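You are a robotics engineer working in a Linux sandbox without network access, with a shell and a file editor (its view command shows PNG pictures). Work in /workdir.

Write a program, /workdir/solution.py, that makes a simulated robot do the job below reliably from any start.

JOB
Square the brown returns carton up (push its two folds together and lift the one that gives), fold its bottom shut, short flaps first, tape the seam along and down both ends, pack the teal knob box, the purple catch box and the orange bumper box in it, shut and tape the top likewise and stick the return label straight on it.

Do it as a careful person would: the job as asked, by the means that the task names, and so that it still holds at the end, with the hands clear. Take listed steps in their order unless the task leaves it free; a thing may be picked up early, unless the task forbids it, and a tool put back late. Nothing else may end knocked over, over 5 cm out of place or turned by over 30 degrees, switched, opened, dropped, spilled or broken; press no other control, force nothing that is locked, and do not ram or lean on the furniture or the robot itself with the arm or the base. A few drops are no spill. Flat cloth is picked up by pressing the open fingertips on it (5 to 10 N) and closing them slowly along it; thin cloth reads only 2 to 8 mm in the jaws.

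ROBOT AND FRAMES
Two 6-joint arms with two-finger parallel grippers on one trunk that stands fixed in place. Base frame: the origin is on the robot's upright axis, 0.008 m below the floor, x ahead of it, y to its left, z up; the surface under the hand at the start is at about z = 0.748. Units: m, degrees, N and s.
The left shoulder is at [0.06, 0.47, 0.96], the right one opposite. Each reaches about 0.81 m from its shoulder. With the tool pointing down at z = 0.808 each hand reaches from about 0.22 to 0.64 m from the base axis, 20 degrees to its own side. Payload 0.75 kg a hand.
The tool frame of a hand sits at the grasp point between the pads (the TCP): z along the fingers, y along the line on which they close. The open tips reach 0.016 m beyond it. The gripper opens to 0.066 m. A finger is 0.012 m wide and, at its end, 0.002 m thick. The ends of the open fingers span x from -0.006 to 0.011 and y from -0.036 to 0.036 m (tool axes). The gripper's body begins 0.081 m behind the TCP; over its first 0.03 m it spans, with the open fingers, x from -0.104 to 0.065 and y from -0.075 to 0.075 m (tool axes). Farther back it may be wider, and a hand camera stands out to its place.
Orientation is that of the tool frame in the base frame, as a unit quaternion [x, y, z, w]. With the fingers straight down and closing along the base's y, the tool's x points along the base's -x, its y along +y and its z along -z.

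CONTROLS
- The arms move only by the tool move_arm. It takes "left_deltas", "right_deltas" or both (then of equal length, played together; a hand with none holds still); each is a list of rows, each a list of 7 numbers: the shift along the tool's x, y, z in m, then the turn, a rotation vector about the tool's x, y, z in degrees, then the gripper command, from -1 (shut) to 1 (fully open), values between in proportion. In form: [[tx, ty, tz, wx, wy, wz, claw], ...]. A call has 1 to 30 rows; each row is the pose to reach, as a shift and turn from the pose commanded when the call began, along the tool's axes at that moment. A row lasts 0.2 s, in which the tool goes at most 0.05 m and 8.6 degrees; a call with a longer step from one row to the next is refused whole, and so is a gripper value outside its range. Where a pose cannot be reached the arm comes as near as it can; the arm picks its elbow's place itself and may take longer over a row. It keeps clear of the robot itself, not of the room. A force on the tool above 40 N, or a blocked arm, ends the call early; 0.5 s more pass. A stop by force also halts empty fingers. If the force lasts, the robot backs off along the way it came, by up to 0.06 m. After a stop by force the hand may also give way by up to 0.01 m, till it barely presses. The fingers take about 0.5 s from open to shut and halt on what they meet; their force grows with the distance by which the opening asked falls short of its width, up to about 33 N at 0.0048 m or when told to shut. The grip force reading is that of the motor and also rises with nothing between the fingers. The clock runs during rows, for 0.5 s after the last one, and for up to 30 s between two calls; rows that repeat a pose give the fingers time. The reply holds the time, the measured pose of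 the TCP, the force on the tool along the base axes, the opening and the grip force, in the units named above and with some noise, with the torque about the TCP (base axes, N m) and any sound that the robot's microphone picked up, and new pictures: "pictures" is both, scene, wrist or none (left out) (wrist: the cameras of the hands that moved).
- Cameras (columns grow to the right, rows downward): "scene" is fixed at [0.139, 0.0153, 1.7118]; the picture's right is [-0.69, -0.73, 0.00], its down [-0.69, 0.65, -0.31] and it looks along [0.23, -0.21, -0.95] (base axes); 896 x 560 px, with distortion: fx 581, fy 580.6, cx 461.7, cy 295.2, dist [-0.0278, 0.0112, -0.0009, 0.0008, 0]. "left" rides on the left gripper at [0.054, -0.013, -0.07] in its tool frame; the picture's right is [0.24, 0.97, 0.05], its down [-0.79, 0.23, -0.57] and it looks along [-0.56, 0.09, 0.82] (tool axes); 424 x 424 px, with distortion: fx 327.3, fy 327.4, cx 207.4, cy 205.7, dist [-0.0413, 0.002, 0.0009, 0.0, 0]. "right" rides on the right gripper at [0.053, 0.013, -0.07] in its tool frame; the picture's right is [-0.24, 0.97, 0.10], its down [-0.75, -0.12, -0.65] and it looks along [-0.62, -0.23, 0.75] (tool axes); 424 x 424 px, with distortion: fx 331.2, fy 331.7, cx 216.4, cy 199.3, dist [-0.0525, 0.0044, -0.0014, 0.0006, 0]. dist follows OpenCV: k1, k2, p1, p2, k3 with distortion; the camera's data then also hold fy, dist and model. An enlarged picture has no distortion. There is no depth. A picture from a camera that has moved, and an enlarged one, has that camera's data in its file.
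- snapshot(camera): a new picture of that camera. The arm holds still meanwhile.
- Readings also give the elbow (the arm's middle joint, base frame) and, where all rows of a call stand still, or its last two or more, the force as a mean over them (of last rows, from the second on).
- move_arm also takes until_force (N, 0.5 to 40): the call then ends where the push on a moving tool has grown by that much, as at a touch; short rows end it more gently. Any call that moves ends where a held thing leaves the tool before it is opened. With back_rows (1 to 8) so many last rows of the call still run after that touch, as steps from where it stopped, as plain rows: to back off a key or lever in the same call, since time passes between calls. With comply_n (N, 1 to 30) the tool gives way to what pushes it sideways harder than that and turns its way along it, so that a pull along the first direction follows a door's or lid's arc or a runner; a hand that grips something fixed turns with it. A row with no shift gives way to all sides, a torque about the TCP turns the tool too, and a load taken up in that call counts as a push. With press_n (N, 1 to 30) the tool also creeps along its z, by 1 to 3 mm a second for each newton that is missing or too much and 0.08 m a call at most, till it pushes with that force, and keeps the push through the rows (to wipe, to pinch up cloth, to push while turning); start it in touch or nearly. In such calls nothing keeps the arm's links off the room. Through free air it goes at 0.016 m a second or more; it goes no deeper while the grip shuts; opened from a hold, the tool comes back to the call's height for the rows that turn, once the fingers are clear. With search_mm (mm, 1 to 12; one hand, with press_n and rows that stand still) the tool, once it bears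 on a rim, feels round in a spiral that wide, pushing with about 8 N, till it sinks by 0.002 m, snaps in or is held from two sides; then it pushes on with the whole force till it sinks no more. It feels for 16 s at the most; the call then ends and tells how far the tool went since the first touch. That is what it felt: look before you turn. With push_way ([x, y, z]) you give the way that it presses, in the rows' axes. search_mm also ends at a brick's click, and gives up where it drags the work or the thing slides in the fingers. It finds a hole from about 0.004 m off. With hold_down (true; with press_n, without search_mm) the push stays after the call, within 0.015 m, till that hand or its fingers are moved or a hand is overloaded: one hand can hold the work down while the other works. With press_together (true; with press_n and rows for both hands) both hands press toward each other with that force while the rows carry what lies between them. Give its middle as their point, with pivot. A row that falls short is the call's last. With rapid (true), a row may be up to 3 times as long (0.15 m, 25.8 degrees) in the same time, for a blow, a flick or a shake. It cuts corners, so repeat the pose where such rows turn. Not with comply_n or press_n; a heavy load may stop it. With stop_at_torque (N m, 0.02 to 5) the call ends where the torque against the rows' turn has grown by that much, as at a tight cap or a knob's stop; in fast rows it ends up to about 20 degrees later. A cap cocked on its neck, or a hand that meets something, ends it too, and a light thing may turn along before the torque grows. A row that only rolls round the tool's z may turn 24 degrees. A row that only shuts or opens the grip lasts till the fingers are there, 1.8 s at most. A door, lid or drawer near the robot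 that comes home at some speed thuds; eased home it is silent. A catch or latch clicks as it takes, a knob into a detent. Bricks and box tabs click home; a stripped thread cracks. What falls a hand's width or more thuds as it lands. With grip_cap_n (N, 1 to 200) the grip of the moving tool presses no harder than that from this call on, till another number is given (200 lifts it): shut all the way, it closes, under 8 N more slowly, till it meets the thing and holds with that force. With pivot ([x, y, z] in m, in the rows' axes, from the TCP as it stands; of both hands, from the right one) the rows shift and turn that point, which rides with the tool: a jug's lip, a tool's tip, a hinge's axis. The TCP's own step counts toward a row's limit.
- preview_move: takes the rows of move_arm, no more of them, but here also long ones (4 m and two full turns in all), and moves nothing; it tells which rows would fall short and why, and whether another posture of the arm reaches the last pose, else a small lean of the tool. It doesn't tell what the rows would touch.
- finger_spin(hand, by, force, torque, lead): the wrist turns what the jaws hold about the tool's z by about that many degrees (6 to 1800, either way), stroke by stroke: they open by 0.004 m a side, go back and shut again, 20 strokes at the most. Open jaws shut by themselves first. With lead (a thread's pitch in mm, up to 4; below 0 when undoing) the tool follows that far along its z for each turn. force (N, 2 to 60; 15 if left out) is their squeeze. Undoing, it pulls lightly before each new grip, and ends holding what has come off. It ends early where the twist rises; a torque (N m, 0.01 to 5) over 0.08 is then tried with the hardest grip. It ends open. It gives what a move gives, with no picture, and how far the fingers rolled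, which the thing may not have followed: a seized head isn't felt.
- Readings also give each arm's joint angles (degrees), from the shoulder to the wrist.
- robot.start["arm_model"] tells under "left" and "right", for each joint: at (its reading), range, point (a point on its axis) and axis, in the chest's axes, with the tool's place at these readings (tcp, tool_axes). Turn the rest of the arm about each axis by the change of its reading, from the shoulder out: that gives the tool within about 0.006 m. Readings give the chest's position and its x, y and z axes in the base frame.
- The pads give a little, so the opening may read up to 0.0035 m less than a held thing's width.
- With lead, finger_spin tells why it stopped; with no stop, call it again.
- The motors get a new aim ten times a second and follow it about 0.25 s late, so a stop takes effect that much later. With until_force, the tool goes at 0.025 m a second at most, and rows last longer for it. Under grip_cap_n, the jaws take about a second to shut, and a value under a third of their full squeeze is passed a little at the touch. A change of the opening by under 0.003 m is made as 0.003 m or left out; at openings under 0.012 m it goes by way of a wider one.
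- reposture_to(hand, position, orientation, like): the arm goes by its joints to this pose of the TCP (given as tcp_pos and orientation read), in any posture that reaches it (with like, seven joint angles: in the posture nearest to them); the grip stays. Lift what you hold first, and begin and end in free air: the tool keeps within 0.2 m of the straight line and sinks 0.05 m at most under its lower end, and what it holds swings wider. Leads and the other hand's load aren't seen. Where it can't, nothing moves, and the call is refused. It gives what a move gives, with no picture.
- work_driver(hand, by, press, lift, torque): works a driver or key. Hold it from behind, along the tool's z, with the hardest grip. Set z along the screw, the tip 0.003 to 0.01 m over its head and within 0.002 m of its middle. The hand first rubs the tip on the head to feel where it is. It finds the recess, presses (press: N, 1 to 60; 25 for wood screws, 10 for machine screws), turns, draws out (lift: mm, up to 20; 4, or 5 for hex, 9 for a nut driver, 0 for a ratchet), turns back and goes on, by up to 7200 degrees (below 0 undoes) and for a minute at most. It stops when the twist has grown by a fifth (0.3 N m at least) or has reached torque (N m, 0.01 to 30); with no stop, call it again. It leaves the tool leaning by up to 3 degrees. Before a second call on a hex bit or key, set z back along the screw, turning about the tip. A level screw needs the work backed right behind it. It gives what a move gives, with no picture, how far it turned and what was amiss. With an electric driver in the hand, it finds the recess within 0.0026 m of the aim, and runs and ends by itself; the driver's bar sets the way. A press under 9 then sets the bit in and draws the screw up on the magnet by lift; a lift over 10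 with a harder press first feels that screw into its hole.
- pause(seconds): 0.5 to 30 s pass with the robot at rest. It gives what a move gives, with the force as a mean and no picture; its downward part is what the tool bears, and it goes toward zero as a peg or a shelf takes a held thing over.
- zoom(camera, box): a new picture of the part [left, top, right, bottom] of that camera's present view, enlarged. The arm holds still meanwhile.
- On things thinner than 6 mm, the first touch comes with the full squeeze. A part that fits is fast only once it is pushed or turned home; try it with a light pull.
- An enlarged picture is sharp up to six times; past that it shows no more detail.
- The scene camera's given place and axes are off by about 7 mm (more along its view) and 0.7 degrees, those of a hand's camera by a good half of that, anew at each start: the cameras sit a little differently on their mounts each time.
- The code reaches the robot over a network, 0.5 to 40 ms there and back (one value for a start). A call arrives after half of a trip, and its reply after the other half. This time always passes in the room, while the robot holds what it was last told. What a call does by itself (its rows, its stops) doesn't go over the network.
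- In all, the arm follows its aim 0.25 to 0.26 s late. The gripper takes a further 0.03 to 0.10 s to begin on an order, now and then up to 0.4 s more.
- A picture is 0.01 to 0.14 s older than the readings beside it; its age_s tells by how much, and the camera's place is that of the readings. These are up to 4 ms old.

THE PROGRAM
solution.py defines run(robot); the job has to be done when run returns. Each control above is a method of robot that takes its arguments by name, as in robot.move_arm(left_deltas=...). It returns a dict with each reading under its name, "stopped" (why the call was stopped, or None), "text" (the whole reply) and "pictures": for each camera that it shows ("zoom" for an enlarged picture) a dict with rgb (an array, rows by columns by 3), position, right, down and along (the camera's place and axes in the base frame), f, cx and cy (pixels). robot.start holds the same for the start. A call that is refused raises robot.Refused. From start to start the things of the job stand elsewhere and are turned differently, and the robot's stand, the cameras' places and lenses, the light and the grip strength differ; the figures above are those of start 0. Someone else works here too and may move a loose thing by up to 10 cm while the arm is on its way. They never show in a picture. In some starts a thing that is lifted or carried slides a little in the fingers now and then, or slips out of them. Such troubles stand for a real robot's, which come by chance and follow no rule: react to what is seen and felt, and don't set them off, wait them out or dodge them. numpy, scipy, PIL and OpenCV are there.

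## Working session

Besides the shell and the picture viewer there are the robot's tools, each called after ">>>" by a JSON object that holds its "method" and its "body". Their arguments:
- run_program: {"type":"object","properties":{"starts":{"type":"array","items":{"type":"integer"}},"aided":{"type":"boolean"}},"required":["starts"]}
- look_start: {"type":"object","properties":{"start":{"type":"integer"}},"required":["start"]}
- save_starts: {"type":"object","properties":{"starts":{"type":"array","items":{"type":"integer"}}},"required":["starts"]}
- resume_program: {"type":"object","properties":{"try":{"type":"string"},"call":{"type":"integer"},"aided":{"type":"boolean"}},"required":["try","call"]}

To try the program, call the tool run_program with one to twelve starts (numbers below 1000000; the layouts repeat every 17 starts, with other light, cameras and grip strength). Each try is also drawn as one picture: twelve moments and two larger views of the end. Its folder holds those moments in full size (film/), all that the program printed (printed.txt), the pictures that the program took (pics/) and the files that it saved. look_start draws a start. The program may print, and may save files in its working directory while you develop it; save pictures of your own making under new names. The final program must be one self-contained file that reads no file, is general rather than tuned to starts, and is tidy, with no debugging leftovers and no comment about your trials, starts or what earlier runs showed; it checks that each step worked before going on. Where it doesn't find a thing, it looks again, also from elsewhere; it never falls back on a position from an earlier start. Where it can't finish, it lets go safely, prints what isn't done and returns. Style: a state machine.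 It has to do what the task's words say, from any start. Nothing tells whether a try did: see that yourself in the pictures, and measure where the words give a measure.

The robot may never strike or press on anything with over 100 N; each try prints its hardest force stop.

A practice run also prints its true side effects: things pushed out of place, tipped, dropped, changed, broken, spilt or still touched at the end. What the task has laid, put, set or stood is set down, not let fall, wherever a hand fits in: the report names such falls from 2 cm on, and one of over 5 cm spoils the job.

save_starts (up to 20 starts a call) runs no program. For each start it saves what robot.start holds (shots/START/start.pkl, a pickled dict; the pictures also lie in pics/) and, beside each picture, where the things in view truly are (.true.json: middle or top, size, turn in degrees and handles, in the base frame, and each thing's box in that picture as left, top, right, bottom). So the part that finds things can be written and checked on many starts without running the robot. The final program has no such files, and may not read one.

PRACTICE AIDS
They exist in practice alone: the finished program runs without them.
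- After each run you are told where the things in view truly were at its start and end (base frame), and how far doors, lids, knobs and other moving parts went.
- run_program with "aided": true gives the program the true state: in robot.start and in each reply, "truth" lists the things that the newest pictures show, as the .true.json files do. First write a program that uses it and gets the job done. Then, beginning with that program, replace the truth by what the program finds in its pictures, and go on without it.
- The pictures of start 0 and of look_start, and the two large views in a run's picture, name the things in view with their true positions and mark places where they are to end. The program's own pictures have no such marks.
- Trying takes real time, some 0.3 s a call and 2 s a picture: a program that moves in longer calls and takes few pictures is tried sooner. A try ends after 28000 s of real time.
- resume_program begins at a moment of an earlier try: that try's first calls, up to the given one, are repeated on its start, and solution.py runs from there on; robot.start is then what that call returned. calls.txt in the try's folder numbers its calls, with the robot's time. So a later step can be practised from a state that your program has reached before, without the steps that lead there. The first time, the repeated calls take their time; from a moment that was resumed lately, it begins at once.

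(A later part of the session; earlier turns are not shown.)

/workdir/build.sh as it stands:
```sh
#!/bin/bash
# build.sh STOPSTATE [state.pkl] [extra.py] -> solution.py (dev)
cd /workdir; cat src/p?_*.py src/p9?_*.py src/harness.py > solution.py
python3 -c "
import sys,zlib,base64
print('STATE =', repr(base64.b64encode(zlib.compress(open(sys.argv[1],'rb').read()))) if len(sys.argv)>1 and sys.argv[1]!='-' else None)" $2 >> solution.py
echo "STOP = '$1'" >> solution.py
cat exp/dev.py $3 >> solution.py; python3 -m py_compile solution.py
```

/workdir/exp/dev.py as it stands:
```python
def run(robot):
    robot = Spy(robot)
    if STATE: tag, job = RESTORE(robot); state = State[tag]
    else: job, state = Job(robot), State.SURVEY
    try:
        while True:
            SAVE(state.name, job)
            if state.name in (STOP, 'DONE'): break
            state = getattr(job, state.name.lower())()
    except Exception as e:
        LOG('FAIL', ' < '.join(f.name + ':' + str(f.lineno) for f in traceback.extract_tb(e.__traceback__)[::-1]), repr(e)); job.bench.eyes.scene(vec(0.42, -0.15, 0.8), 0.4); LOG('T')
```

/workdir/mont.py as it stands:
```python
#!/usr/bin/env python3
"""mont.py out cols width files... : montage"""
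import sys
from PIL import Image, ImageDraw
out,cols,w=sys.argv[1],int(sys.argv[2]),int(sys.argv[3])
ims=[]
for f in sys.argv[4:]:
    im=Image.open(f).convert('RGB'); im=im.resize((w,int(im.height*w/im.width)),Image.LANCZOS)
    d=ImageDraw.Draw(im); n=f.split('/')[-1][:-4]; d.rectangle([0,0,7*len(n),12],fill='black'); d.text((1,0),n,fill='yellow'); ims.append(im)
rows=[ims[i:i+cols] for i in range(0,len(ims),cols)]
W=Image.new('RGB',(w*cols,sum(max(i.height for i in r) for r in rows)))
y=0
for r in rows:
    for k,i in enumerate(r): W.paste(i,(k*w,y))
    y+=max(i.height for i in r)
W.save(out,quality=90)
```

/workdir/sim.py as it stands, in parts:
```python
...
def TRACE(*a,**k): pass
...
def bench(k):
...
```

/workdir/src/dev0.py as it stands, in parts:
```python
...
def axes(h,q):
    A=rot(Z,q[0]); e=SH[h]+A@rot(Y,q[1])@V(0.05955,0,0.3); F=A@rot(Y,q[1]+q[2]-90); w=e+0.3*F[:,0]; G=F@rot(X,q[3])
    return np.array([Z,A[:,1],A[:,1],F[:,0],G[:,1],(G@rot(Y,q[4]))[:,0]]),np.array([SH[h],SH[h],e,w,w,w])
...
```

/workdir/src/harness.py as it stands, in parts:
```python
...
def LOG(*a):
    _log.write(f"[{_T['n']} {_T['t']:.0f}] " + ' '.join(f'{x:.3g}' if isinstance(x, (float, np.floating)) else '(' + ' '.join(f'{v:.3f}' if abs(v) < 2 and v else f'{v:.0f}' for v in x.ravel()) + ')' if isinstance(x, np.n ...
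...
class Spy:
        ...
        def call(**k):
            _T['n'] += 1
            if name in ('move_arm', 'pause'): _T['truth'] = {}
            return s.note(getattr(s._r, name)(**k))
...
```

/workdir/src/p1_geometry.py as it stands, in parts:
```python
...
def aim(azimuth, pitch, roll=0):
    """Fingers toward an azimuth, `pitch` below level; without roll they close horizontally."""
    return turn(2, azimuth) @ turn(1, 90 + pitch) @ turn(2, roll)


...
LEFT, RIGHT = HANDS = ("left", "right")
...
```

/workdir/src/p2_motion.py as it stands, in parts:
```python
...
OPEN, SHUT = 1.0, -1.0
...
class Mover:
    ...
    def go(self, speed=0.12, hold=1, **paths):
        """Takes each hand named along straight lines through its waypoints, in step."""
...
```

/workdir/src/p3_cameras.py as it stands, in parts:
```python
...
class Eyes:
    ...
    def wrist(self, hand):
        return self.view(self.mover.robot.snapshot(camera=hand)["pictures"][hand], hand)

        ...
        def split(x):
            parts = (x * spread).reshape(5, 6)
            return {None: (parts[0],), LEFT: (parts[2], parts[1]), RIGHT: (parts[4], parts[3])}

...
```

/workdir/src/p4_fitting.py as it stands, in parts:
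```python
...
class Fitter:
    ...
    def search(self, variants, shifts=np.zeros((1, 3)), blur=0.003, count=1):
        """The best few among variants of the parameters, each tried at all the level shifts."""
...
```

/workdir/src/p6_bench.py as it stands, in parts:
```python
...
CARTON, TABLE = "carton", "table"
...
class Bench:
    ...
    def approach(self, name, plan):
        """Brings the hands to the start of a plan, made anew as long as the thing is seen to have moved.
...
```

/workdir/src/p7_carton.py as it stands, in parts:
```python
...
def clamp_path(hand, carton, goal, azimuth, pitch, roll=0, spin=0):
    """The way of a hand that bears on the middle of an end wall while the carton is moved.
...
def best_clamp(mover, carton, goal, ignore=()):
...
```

>>> {"method": "run_program", "body": {"starts": [0], "aided": true}}

```text
start 0: the program ran to its end; ended at 171 s after 88 calls; force stops 0; side effects: none; picture: runs/051_start0/film.png
truly, at the start (base frame, m): brown returns carton middle [0.357, -0.201, 0.75], turned -76.0 degrees; teal knob box middle [0.276, 0.021, 0.766], turned 25.0 degrees; brown returns carton inside top [0.313, -0.212, 0.826], turned -76.0 degrees; purple catch box middle [0.389, 0.064, 0.765], turned 85.0 degrees; orange bumper box middle [0.256, 0.129, 0.763], turned 48.0 degrees; return label middle [0.53, 0.081, 0.823], turned -108.0 degrees; door panel middle [0.395, 0.228, 0.763], turned 4.0 degrees; door panel middle [0.26, 0.218, 0.763], turned 4.0 degrees; label feeder middle [0.554, 0.073, 0.785], turned -108.0 degrees; brown returns carton front bottom flap middle [0.27, -0.223, 0.75], turned to 0.0 degrees (shut 90.0, open 0.0); brown returns carton left bottom flap middle [0.266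, -0.188, 0.756], turned to 0.0 degrees (shut 90.0, open 0.0); brown returns carton left wall middle [0.348, -0.167, 0.756], turned to 2.0 degrees (shut 90.0, open 0.0); brown returns carton back wall middle [0.393, -0.346, 0.759], turned to 178.0 degrees (shut 90.0, open 0.0); brown returns carton back bottom flap middle [0.307, -0.368, 0.759], turned to 0.0 degrees (shut 90.0, open 0.0); brown returns carton left top flap middle [0.43, -0.146, 0.756], turned to 0.0 degrees (shut 90.0, open 0.0); brown returns carton front top flap middle [0.443, -0.179, 0.75], turned to 0.0 degrees (shut 90.0, open 0.0)
truly, at the end (base frame, m): brown returns carton middle [0.341, -0.204, 0.75], turned -69.0 degrees; teal knob box middle [0.276, 0.021, 0.766], turned 25.0 degrees; purple catch box middle [0.389, 0.064, 0.765], turned 85.0 degrees; orange bumper box middle [0.256, 0.129, 0.763], turned 48.0 degrees; return label middle [0.53, 0.081, 0.823], turned -108.0 degrees; brown returns carton back bottom flap middle [0.272, -0.275, 0.897], turned to 0.0 degrees (shut 90.0, open 0.0); brown returns carton back wall middle [0.355, -0.243, 0.897], turned to 106.3 degrees (shut 90.0, open 0.0); brown returns carton back top flap middle [0.438, -0.212, 0.889], turned to 13.2 degrees (shut 90.0, open 0.0); brown returns carton right bottom flap middle [0.308, -0.358, 0.823], turned to 0.0 degrees (shut 90.0, open 0.0); brown returns carton right wall middle [0.388, -0.328, 0.823], turned to 73.7 degrees (shut 90.0, open 0.0); brown returns carton left bottom flap middle [0.229, -0.149, 0.824], turned to 0.0 degrees (shut 90.0, open 0.0); brown returns carton left wall middle [0.308, -0.119, 0.824], turned to 73.7 degrees (shut 90.0, open 0.0); brown returns carton right top flap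 middle [0.467, -0.299, 0.823], turned to -1.5 degrees (shut 90.0, open 0.0); brown returns carton left top flap middle [0.387, -0.088, 0.824], turned to -0.7 degrees (shut 90.0, open 0.0); brown returns carton front bottom flap middle [0.258, -0.236, 0.75], turned to 0.2 degrees (shut 90.0, open 0.0); door panel middle [0.26, 0.218, 0.763], turned 4.0 degrees
truly, parts that move: brown returns carton front bottom flap turns from 90 (shut) to 0 (open) degrees: 0 at the start, 0 to 0.2 on the way, 0.2 at the end; brown returns carton left bottom flap turns from 90 (shut) to 0 (open) degrees: 0 at the start, 0 to 0 on the way, 0 at the end; brown returns carton left wall turns from 90 (shut) to 0 (open) degrees: 2 at the start, 2 to 135 on the way, 73.7 at the end; brown returns carton back wall turns from 90 (shut) to 0 (open) degrees: 178 at the start, 45 to 178 on the way, 106.3 at the end; brown returns carton back bottom flap turns from 90 (shut) to 0 (open) degrees: 0 at the start, 0 to 0 on the way, 0 at the end; brown returns carton left top flap turns from 90 (shut) to 0 (open) degrees: 0 at the start, -0.7 to 0 on the way, -0.7 at the end; brown returns carton front top flap turns from 90 (shut) to 0 (open) degrees: 0 at the start, 0 to 1.3 on the way, 1.3 at the end; brown returns carton back top flap turns from 90 (shut) to 0 (open) degrees: 0 at the start, 0 to 31.2 on the way, 13.2 at the end
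```

```bash
cd /workdir; ./L
```

```text
## runs/051_start0
[0 0] ==== STATE SURVEY
[28 45] calib (94 24 79 32 118 23 58 77 49 37 74 40 21 20 133 160 54) 0.315 (-0.000 -0.004 -0.006 0.801 0.109 -0.130) [array([-0.016, -0.242, -0.032, -0.676, -0.638, -2.569]), array([-0.201, -0.062, -0.088, -0.
[28 45] find flat carton (0.358 -0.204 -76 0.749 1.000) 0.457 | [0.357, -0.201, 0.75] -76.0
[28 45] find tape gun (0.534 -0.562 21 0.749 1.000) 0.526 | [0.535, -0.559, 0.777] 21.0
[28 45] find return label (0.531 0.079 -18 0.749 1.000) 0.576 | [0.53, 0.081, 0.823] -108.0
[28 45] find leaflet (0.582 -0.251 6 0.749 1.000) 0.459
[28 45] find teal knob box (0.277 0.019 25 0.749 0.972) 0.651 | [0.276, 0.021, 0.766] 25.0
[28 45] find purple catch box (0.390 0.062 84 0.749 0.978) 0.721 | [0.389, 0.064, 0.765] 85.0
[28 45] find orange bumper box (0.257 0.128 48 0.749 0.976) 0.633 | [0.256, 0.129, 0.763] 48.0
[28 45] edge 0.196
[28 45] ==== STATE MAKE_ROOM
[28 45] drag (0 0)
[28 45] ==== STATE OPEN_UP
[32 73] find flat carton (0.357 -0.203 -76 0.749 1.000) 0.405 | [0.357, -0.201, 0.75] -76.0
[35 76] T err [-1, 2, -1] [-1, 0, -2] | LW=2 RW=2 [0.357, -0.201, 0.75] y-76.0 t0
[37 78] T err [3, -2, 1] [-6, -1, -1] | LW=2 RW=2 [0.359, -0.202, 0.751] y-76.0 t1
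[38 80] t err [3, -5, 2] [-4, -2, 5]
[40 81] T err [2, -4, 0] [-4, 0, 5] | LW=21 RW=21 [0.359, -0.203, 0.75] y-76.0 t0
[41 83] t err [-1, -2, -1] [-4, 3, 2]
[42 84] t err [-2, -1, -1] [-5, 5, 2]
[43 86] t err [-3, 0, -1] [-4, 4, -1]
[44 88] t err [-3, 0, -1] [-6, 4, -1]
[46 89] T err [0, 1, -2] [3, -9, -1] | LW=82 RW=82 [0.357, -0.208, 0.75] y-78.0 t0
[49 94] T err [0, 1, -1] [1, 1, -1] | LW=86 RW=86 [0.357, -0.207, 0.75] y-77.0 t0
[50 95] t err [0, 1, -1] [-2, 7, -2]
[51 96] t err [0, 1, -1] [-4, 5, -3]
[53 98] T err [0, 1, -1] [-4, 4, -3] | LW=119 RW=119 [0.353, -0.207, 0.75] y-78.0 t0
[54 99] t err [0, 1, -1] [-4, 4, -3]
[56 100] T err [0, 1, -1] [0, 3, 3] | LW=135 RW=135 [0.354, -0.197, 0.75] y-77.0 t0
[63 131] carton (0.353 -0.198 -78 0.749 93 0 0 0 0) 0.43 0.43 | LW=93 RW=93 [0.354, -0.196, 0.75] y-78.0 t0
[63 131] ==== STATE SQUARE
[63 131] ==== STATE STAND_UP
[63 131] spot (0.350 -0.180 -37 0.749)
[67 137] carton (0.353 -0.198 -78 0.749 93 0 0 0 0) 0.384 0.384 | LW=93 RW=93 [0.354, -0.196, 0.75] y-78.0 t0
[68 141] t err [0, 0, -2] [-1, 1, -1]
[70 143] T err [1, 2, 0] [1, 1, 4] | LW=92 RW=92 [0.354, -0.194, 0.75] y-79.0 t0
[73 152] T err [22, 6, 3] [-13, 16, 0] | LW=93 RW=93 [0.343, -0.204, 0.75] y-69.0 t0
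[74 154] t err [20, 7, 1] [-8, 23, 20]
[75 158] t err [-2, 1, 1] [1, 0, 2]
[79 163] carton (0.265 -0.355 -82 0.749 95 1.604 -6 2 -1.881) 0.0747 0.0717 | BT=13 LW=74 RW=74 [0.341, -0.204, 0.75] y-69.0 t0
[83 166] carton (0.265 -0.352 -82 0.749 95 1.560 -6 6 -1.239) 0.0722 0.0659 | BT=13 LW=74 RW=74 [0.341, -0.204, 0.75] y-69.0 t0
[87 170] carton (0.260 -0.307 -81 0.749 87 -5 -4 4 1.453) 0.0927 0.0824 | BT=13 LW=74 RW=74 [0.341, -0.204, 0.75] y-69.0 t0
[87 170] FAIL look:1267 < carry:1448 < set_up:1882 < stand_up:1910 < run:2038 Setback('the carton was not found')
[88 170] T | BT=13 LW=74 RW=74 [0.341, -0.204, 0.75] y-69.0 t0
```

```bash
cd /workdir; ls runs/051_start0/pics | tail -32 | grep png | tr '\n' ' '; cat > P <<'E'
#!/usr/bin/env python3
# P run cols width call...   montage of pictures by call number
import sys,glob,subprocess,re
R=sorted(glob.glob(f'runs/{sys.argv[1]}*'))[-1] if '_' in sys.argv[1] else sorted(glob.glob(f'runs/*_start{sys.argv[1]}'))[-1]
calls=[int(l.split()[0]) for l in open(R+'/calls.txt') if re.search('snapshot|zoom',l)]
F=sorted(f for f in glob.glob(R+'/pics/*.png') if '/000_' not in f); M=dict(zip(calls[::-1],F[::-1]))
subprocess.run(['./mont.py','v/a.jpg',*sys.argv[2:4],*[M[int(c)] for c in sys.argv[4:]]])
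E
chmod +x P; ./P 0 2 500 70 73; sed -n '/^\[6[89]/p;/^\[7[1-4]/p' runs/051_start0/readings.txt
```

```text
076_right.png 078_zoom.png 079_left.png 080_right.png 084_zoom.png 088_zoom.png 093_zoom.png 094_left.png 095_right.png 098_zoom.png 099_left.png 100_right.png 102_zoom.png 103_left.png 104_right.png 105_zoom.png [68, [0.3167, -0.0479, 0.8301], [-3.6, 6.7, 5.3], 0.066, [0.3808, -0.3382, 0.8352], [1.4, -1.5, 3.6], 0.0]
[69, [0.3219, -0.066, 0.8314], [-5.3, 15.4, 1.9], 0.066, [0.3782, -0.3182, 0.8404], [3.5, -8.4, -3.0], 0.0]
[71, [0.3226, -0.054, 0.9475], [2.0, -1.3, 4.1], 0.066, [0.3652, -0.292, 0.9608], [8.6, -0.5, -2.8], 0.0]
[72, [0.2778, -0.0882, 0.9515], [0.8, -0.8, -6.1], 0.066, [0.4343, -0.244, 0.9593], [-8.5, -1.2, -0.2], 0.0]
[74, [0.2754, -0.0877, 0.8769], [-4.1, 7.8, 4.9], 0.066, [0.439, -0.2372, 0.9053], [5.8, 1.7, 21.9], 0.0]
```

View /workdir/v/a.jpg

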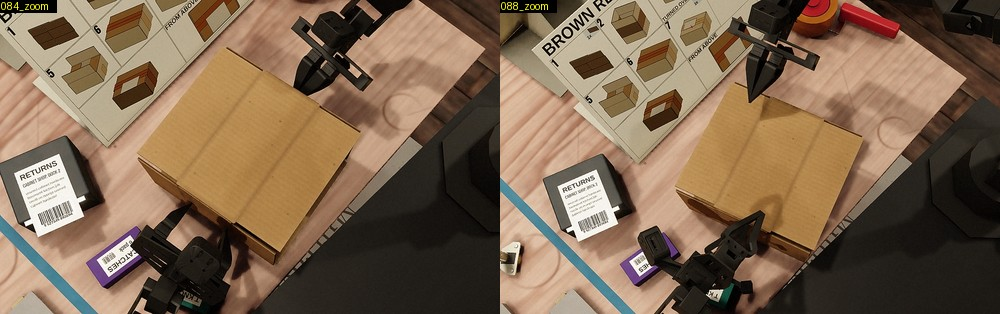

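```bash
cd /workdir; cat > exp/x.py <<'E'
def carry(bench, goal):
    m=bench.mover
    paths = bench.approach(CARTON, lambda: best_clamp(bench.mover, bench.things[CARTON], goal)[0])
    for h in HANDS: LOG(h,paths[h][3].axes[:,2],paths[h][3].axes[:,1],paths[h][3].place,paths[h][3].force)
    m.go(0.05,**{h:p[1:4] for h,p in paths.items()})
    for z in (0.01,0.03,0.06,0.09,0.12):
        m.go(0.08,**{h:[p[3]._replace(place=p[3].place+z*Z)] for h,p in paths.items()}); TRACE(m,bench,True)
    for i in range(5,21,2):
        m.go(0.08,**{h:p[i:i+2] for h,p in paths.items()}); TRACE(m,bench,True)
    raise Setback
E
./build.sh X runs/051_start0/state_063.pkl exp/x.py
```

```text
(no output)
```

>>> {"method": "resume_program", "body": {"try": "051_start0", "call": 63, "aided": true}}

```text
start 0: the program ran to its end; ended at 160 s after 32 calls; force stops 0; side effects: w carton left is still touched; w carton back top is still touched; picture: runs/052_start0/film.png
truly, at the start (base frame, m): brown returns carton middle [0.357, -0.201, 0.75], turned -76.0 degrees; teal knob box middle [0.276, 0.021, 0.766], turned 25.0 degrees; brown returns carton inside top [0.313, -0.212, 0.826], turned -76.0 degrees; purple catch box middle [0.389, 0.064, 0.765], turned 85.0 degrees; orange bumper box middle [0.256, 0.129, 0.763], turned 48.0 degrees; return label middle [0.53, 0.081, 0.823], turned -108.0 degrees; door panel middle [0.395, 0.228, 0.763], turned 4.0 degrees; door panel middle [0.26, 0.218, 0.763], turned 4.0 degrees; label feeder middle [0.554, 0.073, 0.785], turned -108.0 degrees; brown returns carton front bottom flap middle [0.27, -0.223, 0.75], turned to 0.0 degrees (shut 90.0, open 0.0); brown returns carton left bottom flap middle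 [0.266, -0.188, 0.756], turned to 0.0 degrees (shut 90.0, open 0.0); brown returns carton left wall middle [0.348, -0.167, 0.756], turned to 2.0 degrees (shut 90.0, open 0.0); brown returns carton back wall middle [0.393, -0.346, 0.759], turned to 178.0 degrees (shut 90.0, open 0.0); brown returns carton back bottom flap middle [0.307, -0.368, 0.759], turned to 0.0 degrees (shut 90.0, open 0.0); brown returns carton left top flap middle [0.43, -0.146, 0.756], turned to 0.0 degrees (shut 90.0, open 0.0); brown returns carton front top flap middle [0.443, -0.179, 0.75], turned to 0.0 degrees (shut 90.0, open 0.0)
truly, at the end (base frame, m): brown returns carton middle [0.346, -0.203, 0.75], turned -70.0 degrees; teal knob box middle [0.276, 0.021, 0.766], turned 25.0 degrees; purple catch box middle [0.389, 0.064, 0.765], turned 85.0 degrees; orange bumper box middle [0.256, 0.129, 0.763], turned 48.0 degrees; return label middle [0.53, 0.081, 0.823], turned -108.0 degrees; brown returns carton left wall middle [0.305, -0.091, 0.826], turned to 96.0 degrees (shut 90.0, open 0.0); brown returns carton back top flap middle [0.419, -0.16, 0.883], turned to 31.1 degrees (shut 90.0, open 0.0); brown returns carton left bottom flap middle [0.225, -0.12, 0.826], turned to 0.0 degrees (shut 90.0, open 0.0); brown returns carton right top flap middle [0.461, -0.271, 0.826], turned to 0.2 degrees (shut 90.0, open 0.0); brown returns carton back wall middle [0.34, -0.188, 0.902], turned to 84.0 degrees (shut 90.0, open 0.0); brown returns carton right wall middle [0.382, -0.301, 0.826], turned to 96.0 degrees (shut 90.0, open 0.0); brown returns carton left top flap middle [0.384, -0.061, 0.826], turned to -0.8 degrees (shut 90.0, open 0.0); brown returns carton back bottom flap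 middle [0.257, -0.219, 0.902], turned to 0.0 degrees (shut 90.0, open 0.0); brown returns carton front top flap middle [0.429, -0.173, 0.75], turned to 0.4 degrees (shut 90.0, open 0.0); brown returns carton right bottom flap middle [0.302, -0.33, 0.826], turned to 0.0 degrees (shut 90.0, open 0.0); brown returns carton front bottom flap middle [0.262, -0.234, 0.75], turned to 0.2 degrees (shut 90.0, open 0.0)
truly, parts that move: brown returns carton front bottom flap turns from 90 (shut) to 0 (open) degrees: 0 at the start, 0 to 0.2 on the way, 0.2 at the end; brown returns carton left bottom flap turns from 90 (shut) to 0 (open) degrees: 0 at the start, 0 to 0 on the way, 0 at the end; brown returns carton left wall turns from 90 (shut) to 0 (open) degrees: 2 at the start, 2 to 135 on the way, 96 at the end; brown returns carton back wall turns from 90 (shut) to 0 (open) degrees: 178 at the start, 45 to 178 on the way, 84 at the end; brown returns carton back bottom flap turns from 90 (shut) to 0 (open) degrees: 0 at the start, 0 to 0 on the way, 0 at the end; brown returns carton left top flap turns from 90 (shut) to 0 (open) degrees: 0 at the start, -0.8 to 0 on the way, -0.8 at the end; brown returns carton front top flap turns from 90 (shut) to 0 (open) degrees: 0 at the start, 0 to 0.4 on the way, 0.4 at the end; brown returns carton back top flap turns from 90 (shut) to 0 (open) degrees: 0 at the start, 0 to 31.1 on the way, 31.1 at the end
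```

```bash
cd /workdir; ./L
```

```text
## runs/052_start0
[63 131] ==== STATE STAND_UP
[63 131] spot (0.350 -0.180 -37 0.749)
[67 136] carton (0.353 -0.198 -78 0.749 93 0 0 0 0) 0.385 0.385 | LW=93 RW=93 [0.354, -0.196, 0.75] y-78.0 t0
[67 136] left (0.342 -0.826 -0.448) (0.919 0.195 0.342) (0.328 -0.082 0.830) (0.934 -4 0)
[67 136] right (0.000 0.866 -0.500) (-1.000 0.000 0) (0.376 -0.306 0.830) (-0.934 4 0)
[70 142] T err [2, -1, 0] [-1, -2, 1] | LW=92 RW=92 [0.354, -0.196, 0.75] y-78.0 t0
[72 143] T err [1, 1, 2] [-1, -1, 2] | LW=92 RW=92 [0.354, -0.195, 0.75] y-78.0 t0
[74 144] T err [0, 2, -2] [-3, 1, 1] | LW=92 RW=92 [0.354, -0.195, 0.75] y-78.0 t0
[76 145] T err [-11, -8, 5] [-9, 13, 3] | LW=93 RW=93 [0.346, -0.203, 0.75] y-70.0 t0
[78 146] T err [-11, -8, 6] [-9, 13, 3] | LW=93 RW=93 [0.346, -0.203, 0.75] y-70.0 t0
[80 148] T err [-10, -5, 4] [-8, 11, 2] | LW=93 RW=93 [0.346, -0.203, 0.75] y-70.0 t0
[82 150] T err [-8, -4, 1] [-8, 11, 2] | LW=93 RW=93 [0.346, -0.203, 0.75] y-70.0 t0
[84 152] T err [-7, -5, 2] [-8, 11, 2] | LW=93 RW=93 [0.346, -0.203, 0.75] y-70.0 t0
[86 153] T err [-7, -5, 1] [-8, 11, 2] | LW=93 RW=93 [0.346, -0.203, 0.75] y-70.0 t0
[88 155] T err [-7, -5, 0] [-8, 11, 2] | LW=93 RW=93 [0.346, -0.203, 0.75] y-70.0 t0
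[90 156] T err [-1, -2, 2] [-9, 14, 1] | LW=93 RW=93 [0.346, -0.203, 0.75] y-70.0 t0
[92 158] T err [14, 5, 2] [-14, 15, 0] | LW=93 RW=93 [0.346, -0.203, 0.75] y-70.0 t0
[94 160] T err [22, 7, 0] [-7, 24, 20] | BT=31 LW=96 RW=96 [0.346, -0.203, 0.75] y-70.0 t0
[94 160] FAIL carry:2050 < set_up:1882 < stand_up:1910 < run:2038 Setback()
[95 160] T | BT=31 LW=96 RW=96 [0.346, -0.203, 0.75] y-70.0 t0
```

```bash
cd /workdir; cat > exp/x.py <<'E'
def carry(bench, goal):
    m=bench.mover
    for F,pl,pr,cl in ((7,30,30,SHUT),(10,30,30,SHUT),(4.5,30,30,OPEN),(4.5,12,8,SHUT),(7,12,8,SHUT)):
        def plan():
            c=bench.things[CARTON]
            P={LEFT:clamp_path(LEFT,c,c,c.yaw,pl)[:4],RIGHT:[w._replace(claw=cl) for w in clamp_path(RIGHT,c,c,c.yaw+180,pr)[:4]]}
            return {h:[w._replace(force=w.force*F/4.5) for w in p] for h,p in P.items()}
        paths = bench.approach(CARTON, plan); LOG('----',F,pl,pr,cl)
        m.go(0.05,3,**{h:p[1:4] for h,p in paths.items()}); LOG(m.reading['left_force'],m.reading['right_force'])
        for z in (0.015,0.04):
            m.go(0.05,3,**{h:[p[3]._replace(place=p[3].place+z*Z)] for h,p in paths.items()}); TRACE(m,bench,True)
        bench.eyes.wrist(LEFT); bench.eyes.wrist(RIGHT)
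        m.go(0.05,**{h:p[::-1] for h,p in paths.items()})
    raise Setback
E
./build.sh X runs/051_start0/state_063.pkl exp/x.py
```

```text
(no output)
```

>>> {"method": "resume_program", "body": {"try": "051_start0", "call": 63, "aided": true}}

```text
start 0: the program ran to its end; ended at 215 s after 61 calls; force stops 0; side effects: none; picture: runs/053_start0/film.png
truly, at the start (base frame, m): brown returns carton middle [0.357, -0.201, 0.75], turned -76.0 degrees; teal knob box middle [0.276, 0.021, 0.766], turned 25.0 degrees; brown returns carton inside top [0.313, -0.212, 0.826], turned -76.0 degrees; purple catch box middle [0.389, 0.064, 0.765], turned 85.0 degrees; orange bumper box middle [0.256, 0.129, 0.763], turned 48.0 degrees; return label middle [0.53, 0.081, 0.823], turned -108.0 degrees; door panel middle [0.395, 0.228, 0.763], turned 4.0 degrees; door panel middle [0.26, 0.218, 0.763], turned 4.0 degrees; label feeder middle [0.554, 0.073, 0.785], turned -108.0 degrees; brown returns carton front bottom flap middle [0.27, -0.223, 0.75], turned to 0.0 degrees (shut 90.0, open 0.0); brown returns carton left bottom flap middle [0.266, -0.188, 0.756], turned to 0.0 degrees (shut 90.0, open 0.0); brown returns carton left wall middle [0.348, -0.167, 0.756], turned to 2.0 degrees (shut 90.0, open 0.0); brown returns carton back wall middle [0.393, -0.346, 0.759], turned to 178.0 degrees (shut 90.0, open 0.0); brown returns carton back bottom flap middle [0.307, -0.368, 0.759], turned to 0.0 degrees (shut 90.0, open 0.0); brown returns carton left top flap middle [0.43, -0.146, 0.756], turned to 0.0 degrees (shut 90.0, open 0.0); brown returns carton front top flap middle [0.443, -0.179, 0.75], turned to 0.0 degrees (shut 90.0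, open 0.0)
truly, at the end (base frame, m): brown returns carton middle [0.355, -0.201, 0.75], turned -79.0 degrees; teal knob box middle [0.276, 0.021, 0.766], turned 25.0 degrees; purple catch box middle [0.389, 0.064, 0.765], turned 85.0 degrees; orange bumper box middle [0.256, 0.129, 0.763], turned 48.0 degrees; return label middle [0.53, 0.081, 0.823], turned -108.0 degrees; brown returns carton left wall middle [0.336, -0.1, 0.826], turned to 83.3 degrees (shut 90.0, open 0.0); brown returns carton right wall middle [0.377, -0.32, 0.826], turned to 83.3 degrees (shut 90.0, open 0.0); brown returns carton left top flap middle [0.419, -0.084, 0.826], turned to 0.0 degrees (shut 90.0, open 0.0); brown returns carton left bottom flap middle [0.252, -0.116, 0.826], turned to 0.0 degrees (shut 90.0, open 0.0); brown returns carton right bottom flap middle [0.294, -0.336, 0.826], turned to -0.0 degrees (shut 90.0, open 0.0); brown returns carton right top flap middle [0.461, -0.304, 0.826], turned to 0.2 degrees (shut 90.0, open 0.0); brown returns carton back wall middle [0.358, -0.219, 0.902], turned to 96.7 degrees (shut 90.0, open 0.0); brown returns carton back bottom flap middle [0.271, -0.235, 0.902], turned to 0.0 degrees (shut 90.0, open 0.0); brown returns carton back top flap middle [0.445, -0.202, 0.902], turned to 0.0 degrees (shut 90.0, open 0.0); brown returns carton front top flap middle [0.442, -0.185, 0.75], turned to 0.4 degrees (shut 90.0, open 0.0); brown returns carton front bottom flap middle [0.267, -0.218, 0.75], turned to 0.2 degrees (shut 90.0, open 0.0)
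truly, parts that move: brown returns carton front bottom flap turns from 90 (shut) to 0 (open) degrees: 0 at the start, 0 to 0.2 on the way, 0.2 at the end; brown returns carton left bottom flap turns from 90 (shut) to 0 (open) degrees: 0 at the start, 0 to 0 on the way, 0 at the end; brown returns carton left wall turns from 90 (shut) to 0 (open) degrees: 2 at the start, 2 to 130 on the way, 83.3 at the end; brown returns carton back wall turns from 90 (shut) to 0 (open) degrees: 178 at the start, 50 to 178 on the way, 96.7 at the end; brown returns carton back bottom flap turns from 90 (shut) to 0 (open) degrees: 0 at the start, 0 to 0 on the way, 0 at the end; brown returns carton left top flap turns from 90 (shut) to 0 (open) degrees: 0 at the start, 0 to 0 on the way, 0 at the end; brown returns carton front top flap turns from 90 (shut) to 0 (open) degrees: 0 at the start, 0 to 0.4 on the way, 0.4 at the end; brown returns carton right bottom flap turns from 90 (shut) to 0 (open) degrees: 0 at the start, 0 to 0 on the way, -0 at the end
```

```bash
cd /workdir; ./L | grep -v "] carton"
```

```text
## runs/053_start0
[63 131] ==== STATE STAND_UP
[63 131] spot (0.350 -0.180 -37 0.749)
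[67 135] ---- 7 30 30 -1
[68 141] [-3.7, 12.8, 0.4] [5.0, -13.1, -4.2]
[70 143] T err [-1, -1, -2] [-2, -2, 1] | LW=92 RW=92 [0.355, -0.197, 0.75] y-78.0 t0
[72 144] T err [0, -1, 0] [-2, -2, 0] | LW=92 RW=92 [0.355, -0.197, 0.75] y-78.0 t0
[79 151] ---- 10 30 30 -1
[80 157] [-2.6, 5.4, 0.4] [3.4, -0.8, -3.7]
[82 159] T err [-19, -16, 11] [-18, 25, 5] | LW=130 RW=130 [0.358, -0.201, 0.793] y-81.0 t23
[84 161] T err [-20, -15, 8] [-18, 24, 5] | LW=128 RW=128 [0.359, -0.204, 0.793] y-81.0 t23
[91 168] ---- 4.5 30 30 1
[92 174] [-0.7, 9.8, 0.7] [7.3, -10.3, -5.4]
[94 175] T err [1, 0, -2] [-1, -1, 1] | LW=93 RW=93 [0.355, -0.209, 0.75] y-79.0 t0
[96 177] T err [0, 0, -3] [-2, -1, 0] | LW=92 RW=92 [0.355, -0.209, 0.75] y-79.0 t0
[103 185] ---- 4.5 12 8 -1
[104 190] [-5.9, 13.7, 4.0] [8.1, -8.0, -7.7]
[106 192] T err [-1, -1, 0] [-1, 1, 3] | LW=88 RW=88 [0.354, -0.202, 0.767] y-79.0 t1
[108 193] T err [-1, 0, 2] [-2, 2, -1] | LW=87 RW=87 [0.353, -0.2, 0.791] y-79.0 t0
[115 200] ---- 7 12 8 -1
[116 206] [-4.8, 15.3, 2.9] [4.4, -11.6, -6.8]
[118 208] T err [-1, 0, -2] [-1, 2, 3] | LW=82 RW=82 [0.354, -0.202, 0.765] y-79.0 t1
[120 209] T err [0, 1, -5] [-1, 2, 3] | LW=82 RW=82 [0.355, -0.203, 0.789] y-80.0 t2
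[123 215] FAIL carry:2054 < set_up:1882 < stand_up:1910 < run:2038 Setback()
[124 215] T | LW=83 RW=83 [0.355, -0.201, 0.75] y-79.0 t0
```

```bash
cd /workdir; cat > exp/x.py <<'E'
def carry(bench, goal):
    m=bench.mover
    for az,pr,ro in ((0,16,0),(0,23,0),(0,45,0),(0,30,180),(0,50,180),(-15,5,0),(-30,5,0),(0,25,90),(0,45,90),(-25,30,140),(-25,30,180)):
        def plan():
            c=bench.things[CARTON]; R=aim(c.yaw+180+az,pr,ro)
            return {LEFT:clamp_path(LEFT,c,c,c.yaw,10)[:4],RIGHT:[w._replace(axes=R) for w in clamp_path(RIGHT,c,c,c.yaw+180,pr)[:4]]}
        try:
            paths = bench.approach(CARTON, plan); LOG('----',az,pr,ro)
            m.go(0.08,2,**{h:p[1:4] for h,p in paths.items()})
            m.go(0.05,2,**{h:[p[3]._replace(place=p[3].place+0.025*Z)] for h,p in paths.items()}); TRACE(m,bench,True)
            m.go(0.08,**{h:p[::-1] for h,p in paths.items()})
        except Setback as e: LOG(az,pr,ro,e)
    raise Setback
E
./build.sh X runs/051_start0/state_063.pkl exp/x.py
```

```text
(no output)
```

>>> {"method": "resume_program", "body": {"try": "051_start0", "call": 63, "aided": true}}

```text
start 0: the program ran to its end; ended at 283 s after 99 calls; force stops 0; side effects: none; picture: runs/054_start0/film.png
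truly, at the start (base frame, m): brown returns carton middle [0.357, -0.201, 0.75], turned -76.0 degrees; teal knob box middle [0.276, 0.021, 0.766], turned 25.0 degrees; brown returns carton inside top [0.313, -0.212, 0.826], turned -76.0 degrees; purple catch box middle [0.389, 0.064, 0.765], turned 85.0 degrees; orange bumper box middle [0.256, 0.129, 0.763], turned 48.0 degrees; return label middle [0.53, 0.081, 0.823], turned -108.0 degrees; door panel middle [0.395, 0.228, 0.763], turned 4.0 degrees; door panel middle [0.26, 0.218, 0.763], turned 4.0 degrees; label feeder middle [0.554, 0.073, 0.785], turned -108.0 degrees; brown returns carton front bottom flap middle [0.27, -0.223, 0.75], turned to 0.0 degrees (shut 90.0, open 0.0); brown returns carton left bottom flap middle [0.266, -0.188, 0.756], turned to 0.0 degrees (shut 90.0, open 0.0); brown returns carton left wall middle [0.348, -0.167, 0.756], turned to 2.0 degrees (shut 90.0, open 0.0); brown returns carton back wall middle [0.393, -0.346, 0.759], turned to 178.0 degrees (shut 90.0, open 0.0); brown returns carton back bottom flap middle [0.307, -0.368, 0.759], turned to 0.0 degrees (shut 90.0, open 0.0); brown returns carton left top flap middle [0.43, -0.146, 0.756], turned to 0.0 degrees (shut 90.0, open 0.0); brown returns carton front top flap middle [0.443, -0.179, 0.75], turned to 0.0 degrees (shut 90.0, open 0.0)
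truly, at the end (base frame, m): brown returns carton middle [0.331, -0.261, 0.75], turned -78.0 degrees; teal knob box middle [0.285, -0.02, 0.766], turned 15.0 degrees; purple catch box middle [0.389, 0.064, 0.765], turned 85.0 degrees; orange bumper box middle [0.256, 0.129, 0.763], turned 48.0 degrees; return label middle [0.53, 0.081, 0.823], turned -108.0 degrees; brown returns carton left wall middle [0.314, -0.179, 0.822], turned to 67.5 degrees (shut 90.0, open 0.0); brown returns carton right wall middle [0.361, -0.398, 0.82], turned to 67.5 degrees (shut 90.0, open 0.0); brown returns carton left top flap middle [0.397, -0.162, 0.822], turned to 0.0 degrees (shut 90.0, open 0.0); brown returns carton back wall middle [0.343, -0.317, 0.892], turned to 112.5 degrees (shut 90.0, open 0.0); brown returns carton left bottom flap middle [0.231, -0.197, 0.822], turned to 0.0 degrees (shut 90.0, open 0.0); brown returns carton right bottom flap middle [0.278, -0.416, 0.82], turned to -0.0 degrees (shut 90.0, open 0.0); brown returns carton right top flap middle [0.444, -0.38, 0.82], turned to 0.2 degrees (shut 90.0, open 0.0); brown returns carton back bottom flap middle [0.257, -0.335, 0.892], turned to 0.0 degrees (shut 90.0, open 0.0); brown returns carton back top flap middle [0.43, -0.298, 0.892], turned to 0.0 degrees (shut 90.0, open 0.0); brown returns carton front top flap middle [0.418, -0.242, 0.75], turned to 0.4 degrees (shut 90.0, open 0.0); brown returns carton front bottom flap middle [0.245, -0.279, 0.75], turned to 1.1 degrees (shut 90.0, open 0.0)
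truly, parts that move: brown returns carton front bottom flap turns from 90 (shut) to 0 (open) degrees: 0 at the start, 0 to 1.2 on the way, 1.1 at the end; brown returns carton left bottom flap turns from 90 (shut) to 0 (open) degrees: 0 at the start, 0 to 0 on the way, 0 at the end; brown returns carton left wall turns from 90 (shut) to 0 (open) degrees: 2 at the start, 2 to 115.6 on the way, 67.5 at the end; brown returns carton back wall turns from 90 (shut) to 0 (open) degrees: 178 at the start, 64.4 to 178 on the way, 112.5 at the end; brown returns carton back bottom flap turns from 90 (shut) to 0 (open) degrees: 0 at the start, 0 to 0 on the way, 0 at the end; brown returns carton left top flap turns from 90 (shut) to 0 (open) degrees: 0 at the start, 0 to 0 on the way, 0 at the end; brown returns carton front top flap turns from 90 (shut) to 0 (open) degrees: 0 at the start, 0 to 0.4 on the way, 0.4 at the end; brown returns carton right bottom flap turns from 90 (shut) to 0 (open) degrees: 0 at the start, 0 to 0 on the way, -0 at the end
```

```bash
cd /workdir; ./L | grep -v "] carton"
```

```text
## runs/054_start0
[63 131] ==== STATE STAND_UP
[63 131] spot (0.350 -0.180 -37 0.749)
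[67 136] ---- 0 16 0
[70 142] T err [0, 1, 0] [0, 2, 2] | LW=90 RW=90 [0.353, -0.192, 0.774] y-77.0 t1
[75 147] ---- 0 23 0
[78 154] T err [-3, -2, 1] [-4, 4, 2] | LW=106 RW=106 [0.351, -0.203, 0.763] y-77.0 t7
[83 159] ---- 0 45 0
[86 165] T err [-2, -1, 1] [-4, 4, 2] | LW=107 RW=107 [0.348, -0.219, 0.763] y-78.0 t7
[92 176] ---- 0 30 180
[95 182] T err [-2, -2, 0] [-6, 8, 2] | LW=116 RW=116 [0.349, -0.25, 0.764] y-78.0 t8
[104 191] ---- 0 50 180
[107 197] T err [-3, -1, 1] [-3, 6, 3] | LW=116 RW=116 [0.353, -0.286, 0.764] y-78.0 t8
[117 211] ---- -15 5 0
[120 217] T err [-2, 0, -1] [-1, 3, 1] | LW=86 RW=86 [0.354, -0.296, 0.775] y-77.0 t1
[125 222] ---- -30 5 0
[128 228] T err [-1, 1, -1] [0, 3, 1] | LW=86 RW=86 [0.355, -0.292, 0.774] y-77.0 t0
[133 236] ---- 0 25 90
[136 242] T err [-8, -2, 2] [-3, 10, 3] | LW=69 RW=69 [0.351, -0.28, 0.788] y-82.0 t14
[141 248] ---- 0 45 90
[144 254] T err [-3, 1, -2] [-2, 1, 2] | LW=80 RW=80 [0.345, -0.283, 0.773] y-78.0 t1
[149 261] ---- -25 30 140
[152 267] T err [-7, -4, 2] [-4, 11, 2] | LW=62 RW=62 [0.336, -0.274, 0.782] y-79.0 t15
[157 273] ---- -25 30 180
[160 279] T err [-7, -2, 2] [-6, 12, 1] | LW=63 RW=63 [0.33, -0.268, 0.781] y-80.0 t14
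[161 282] FAIL carry:2053 < set_up:1882 < stand_up:1910 < run:2038 Setback()
[162 282] T | LW=68 RW=68 [0.331, -0.261, 0.75] y-78.0 t0
```

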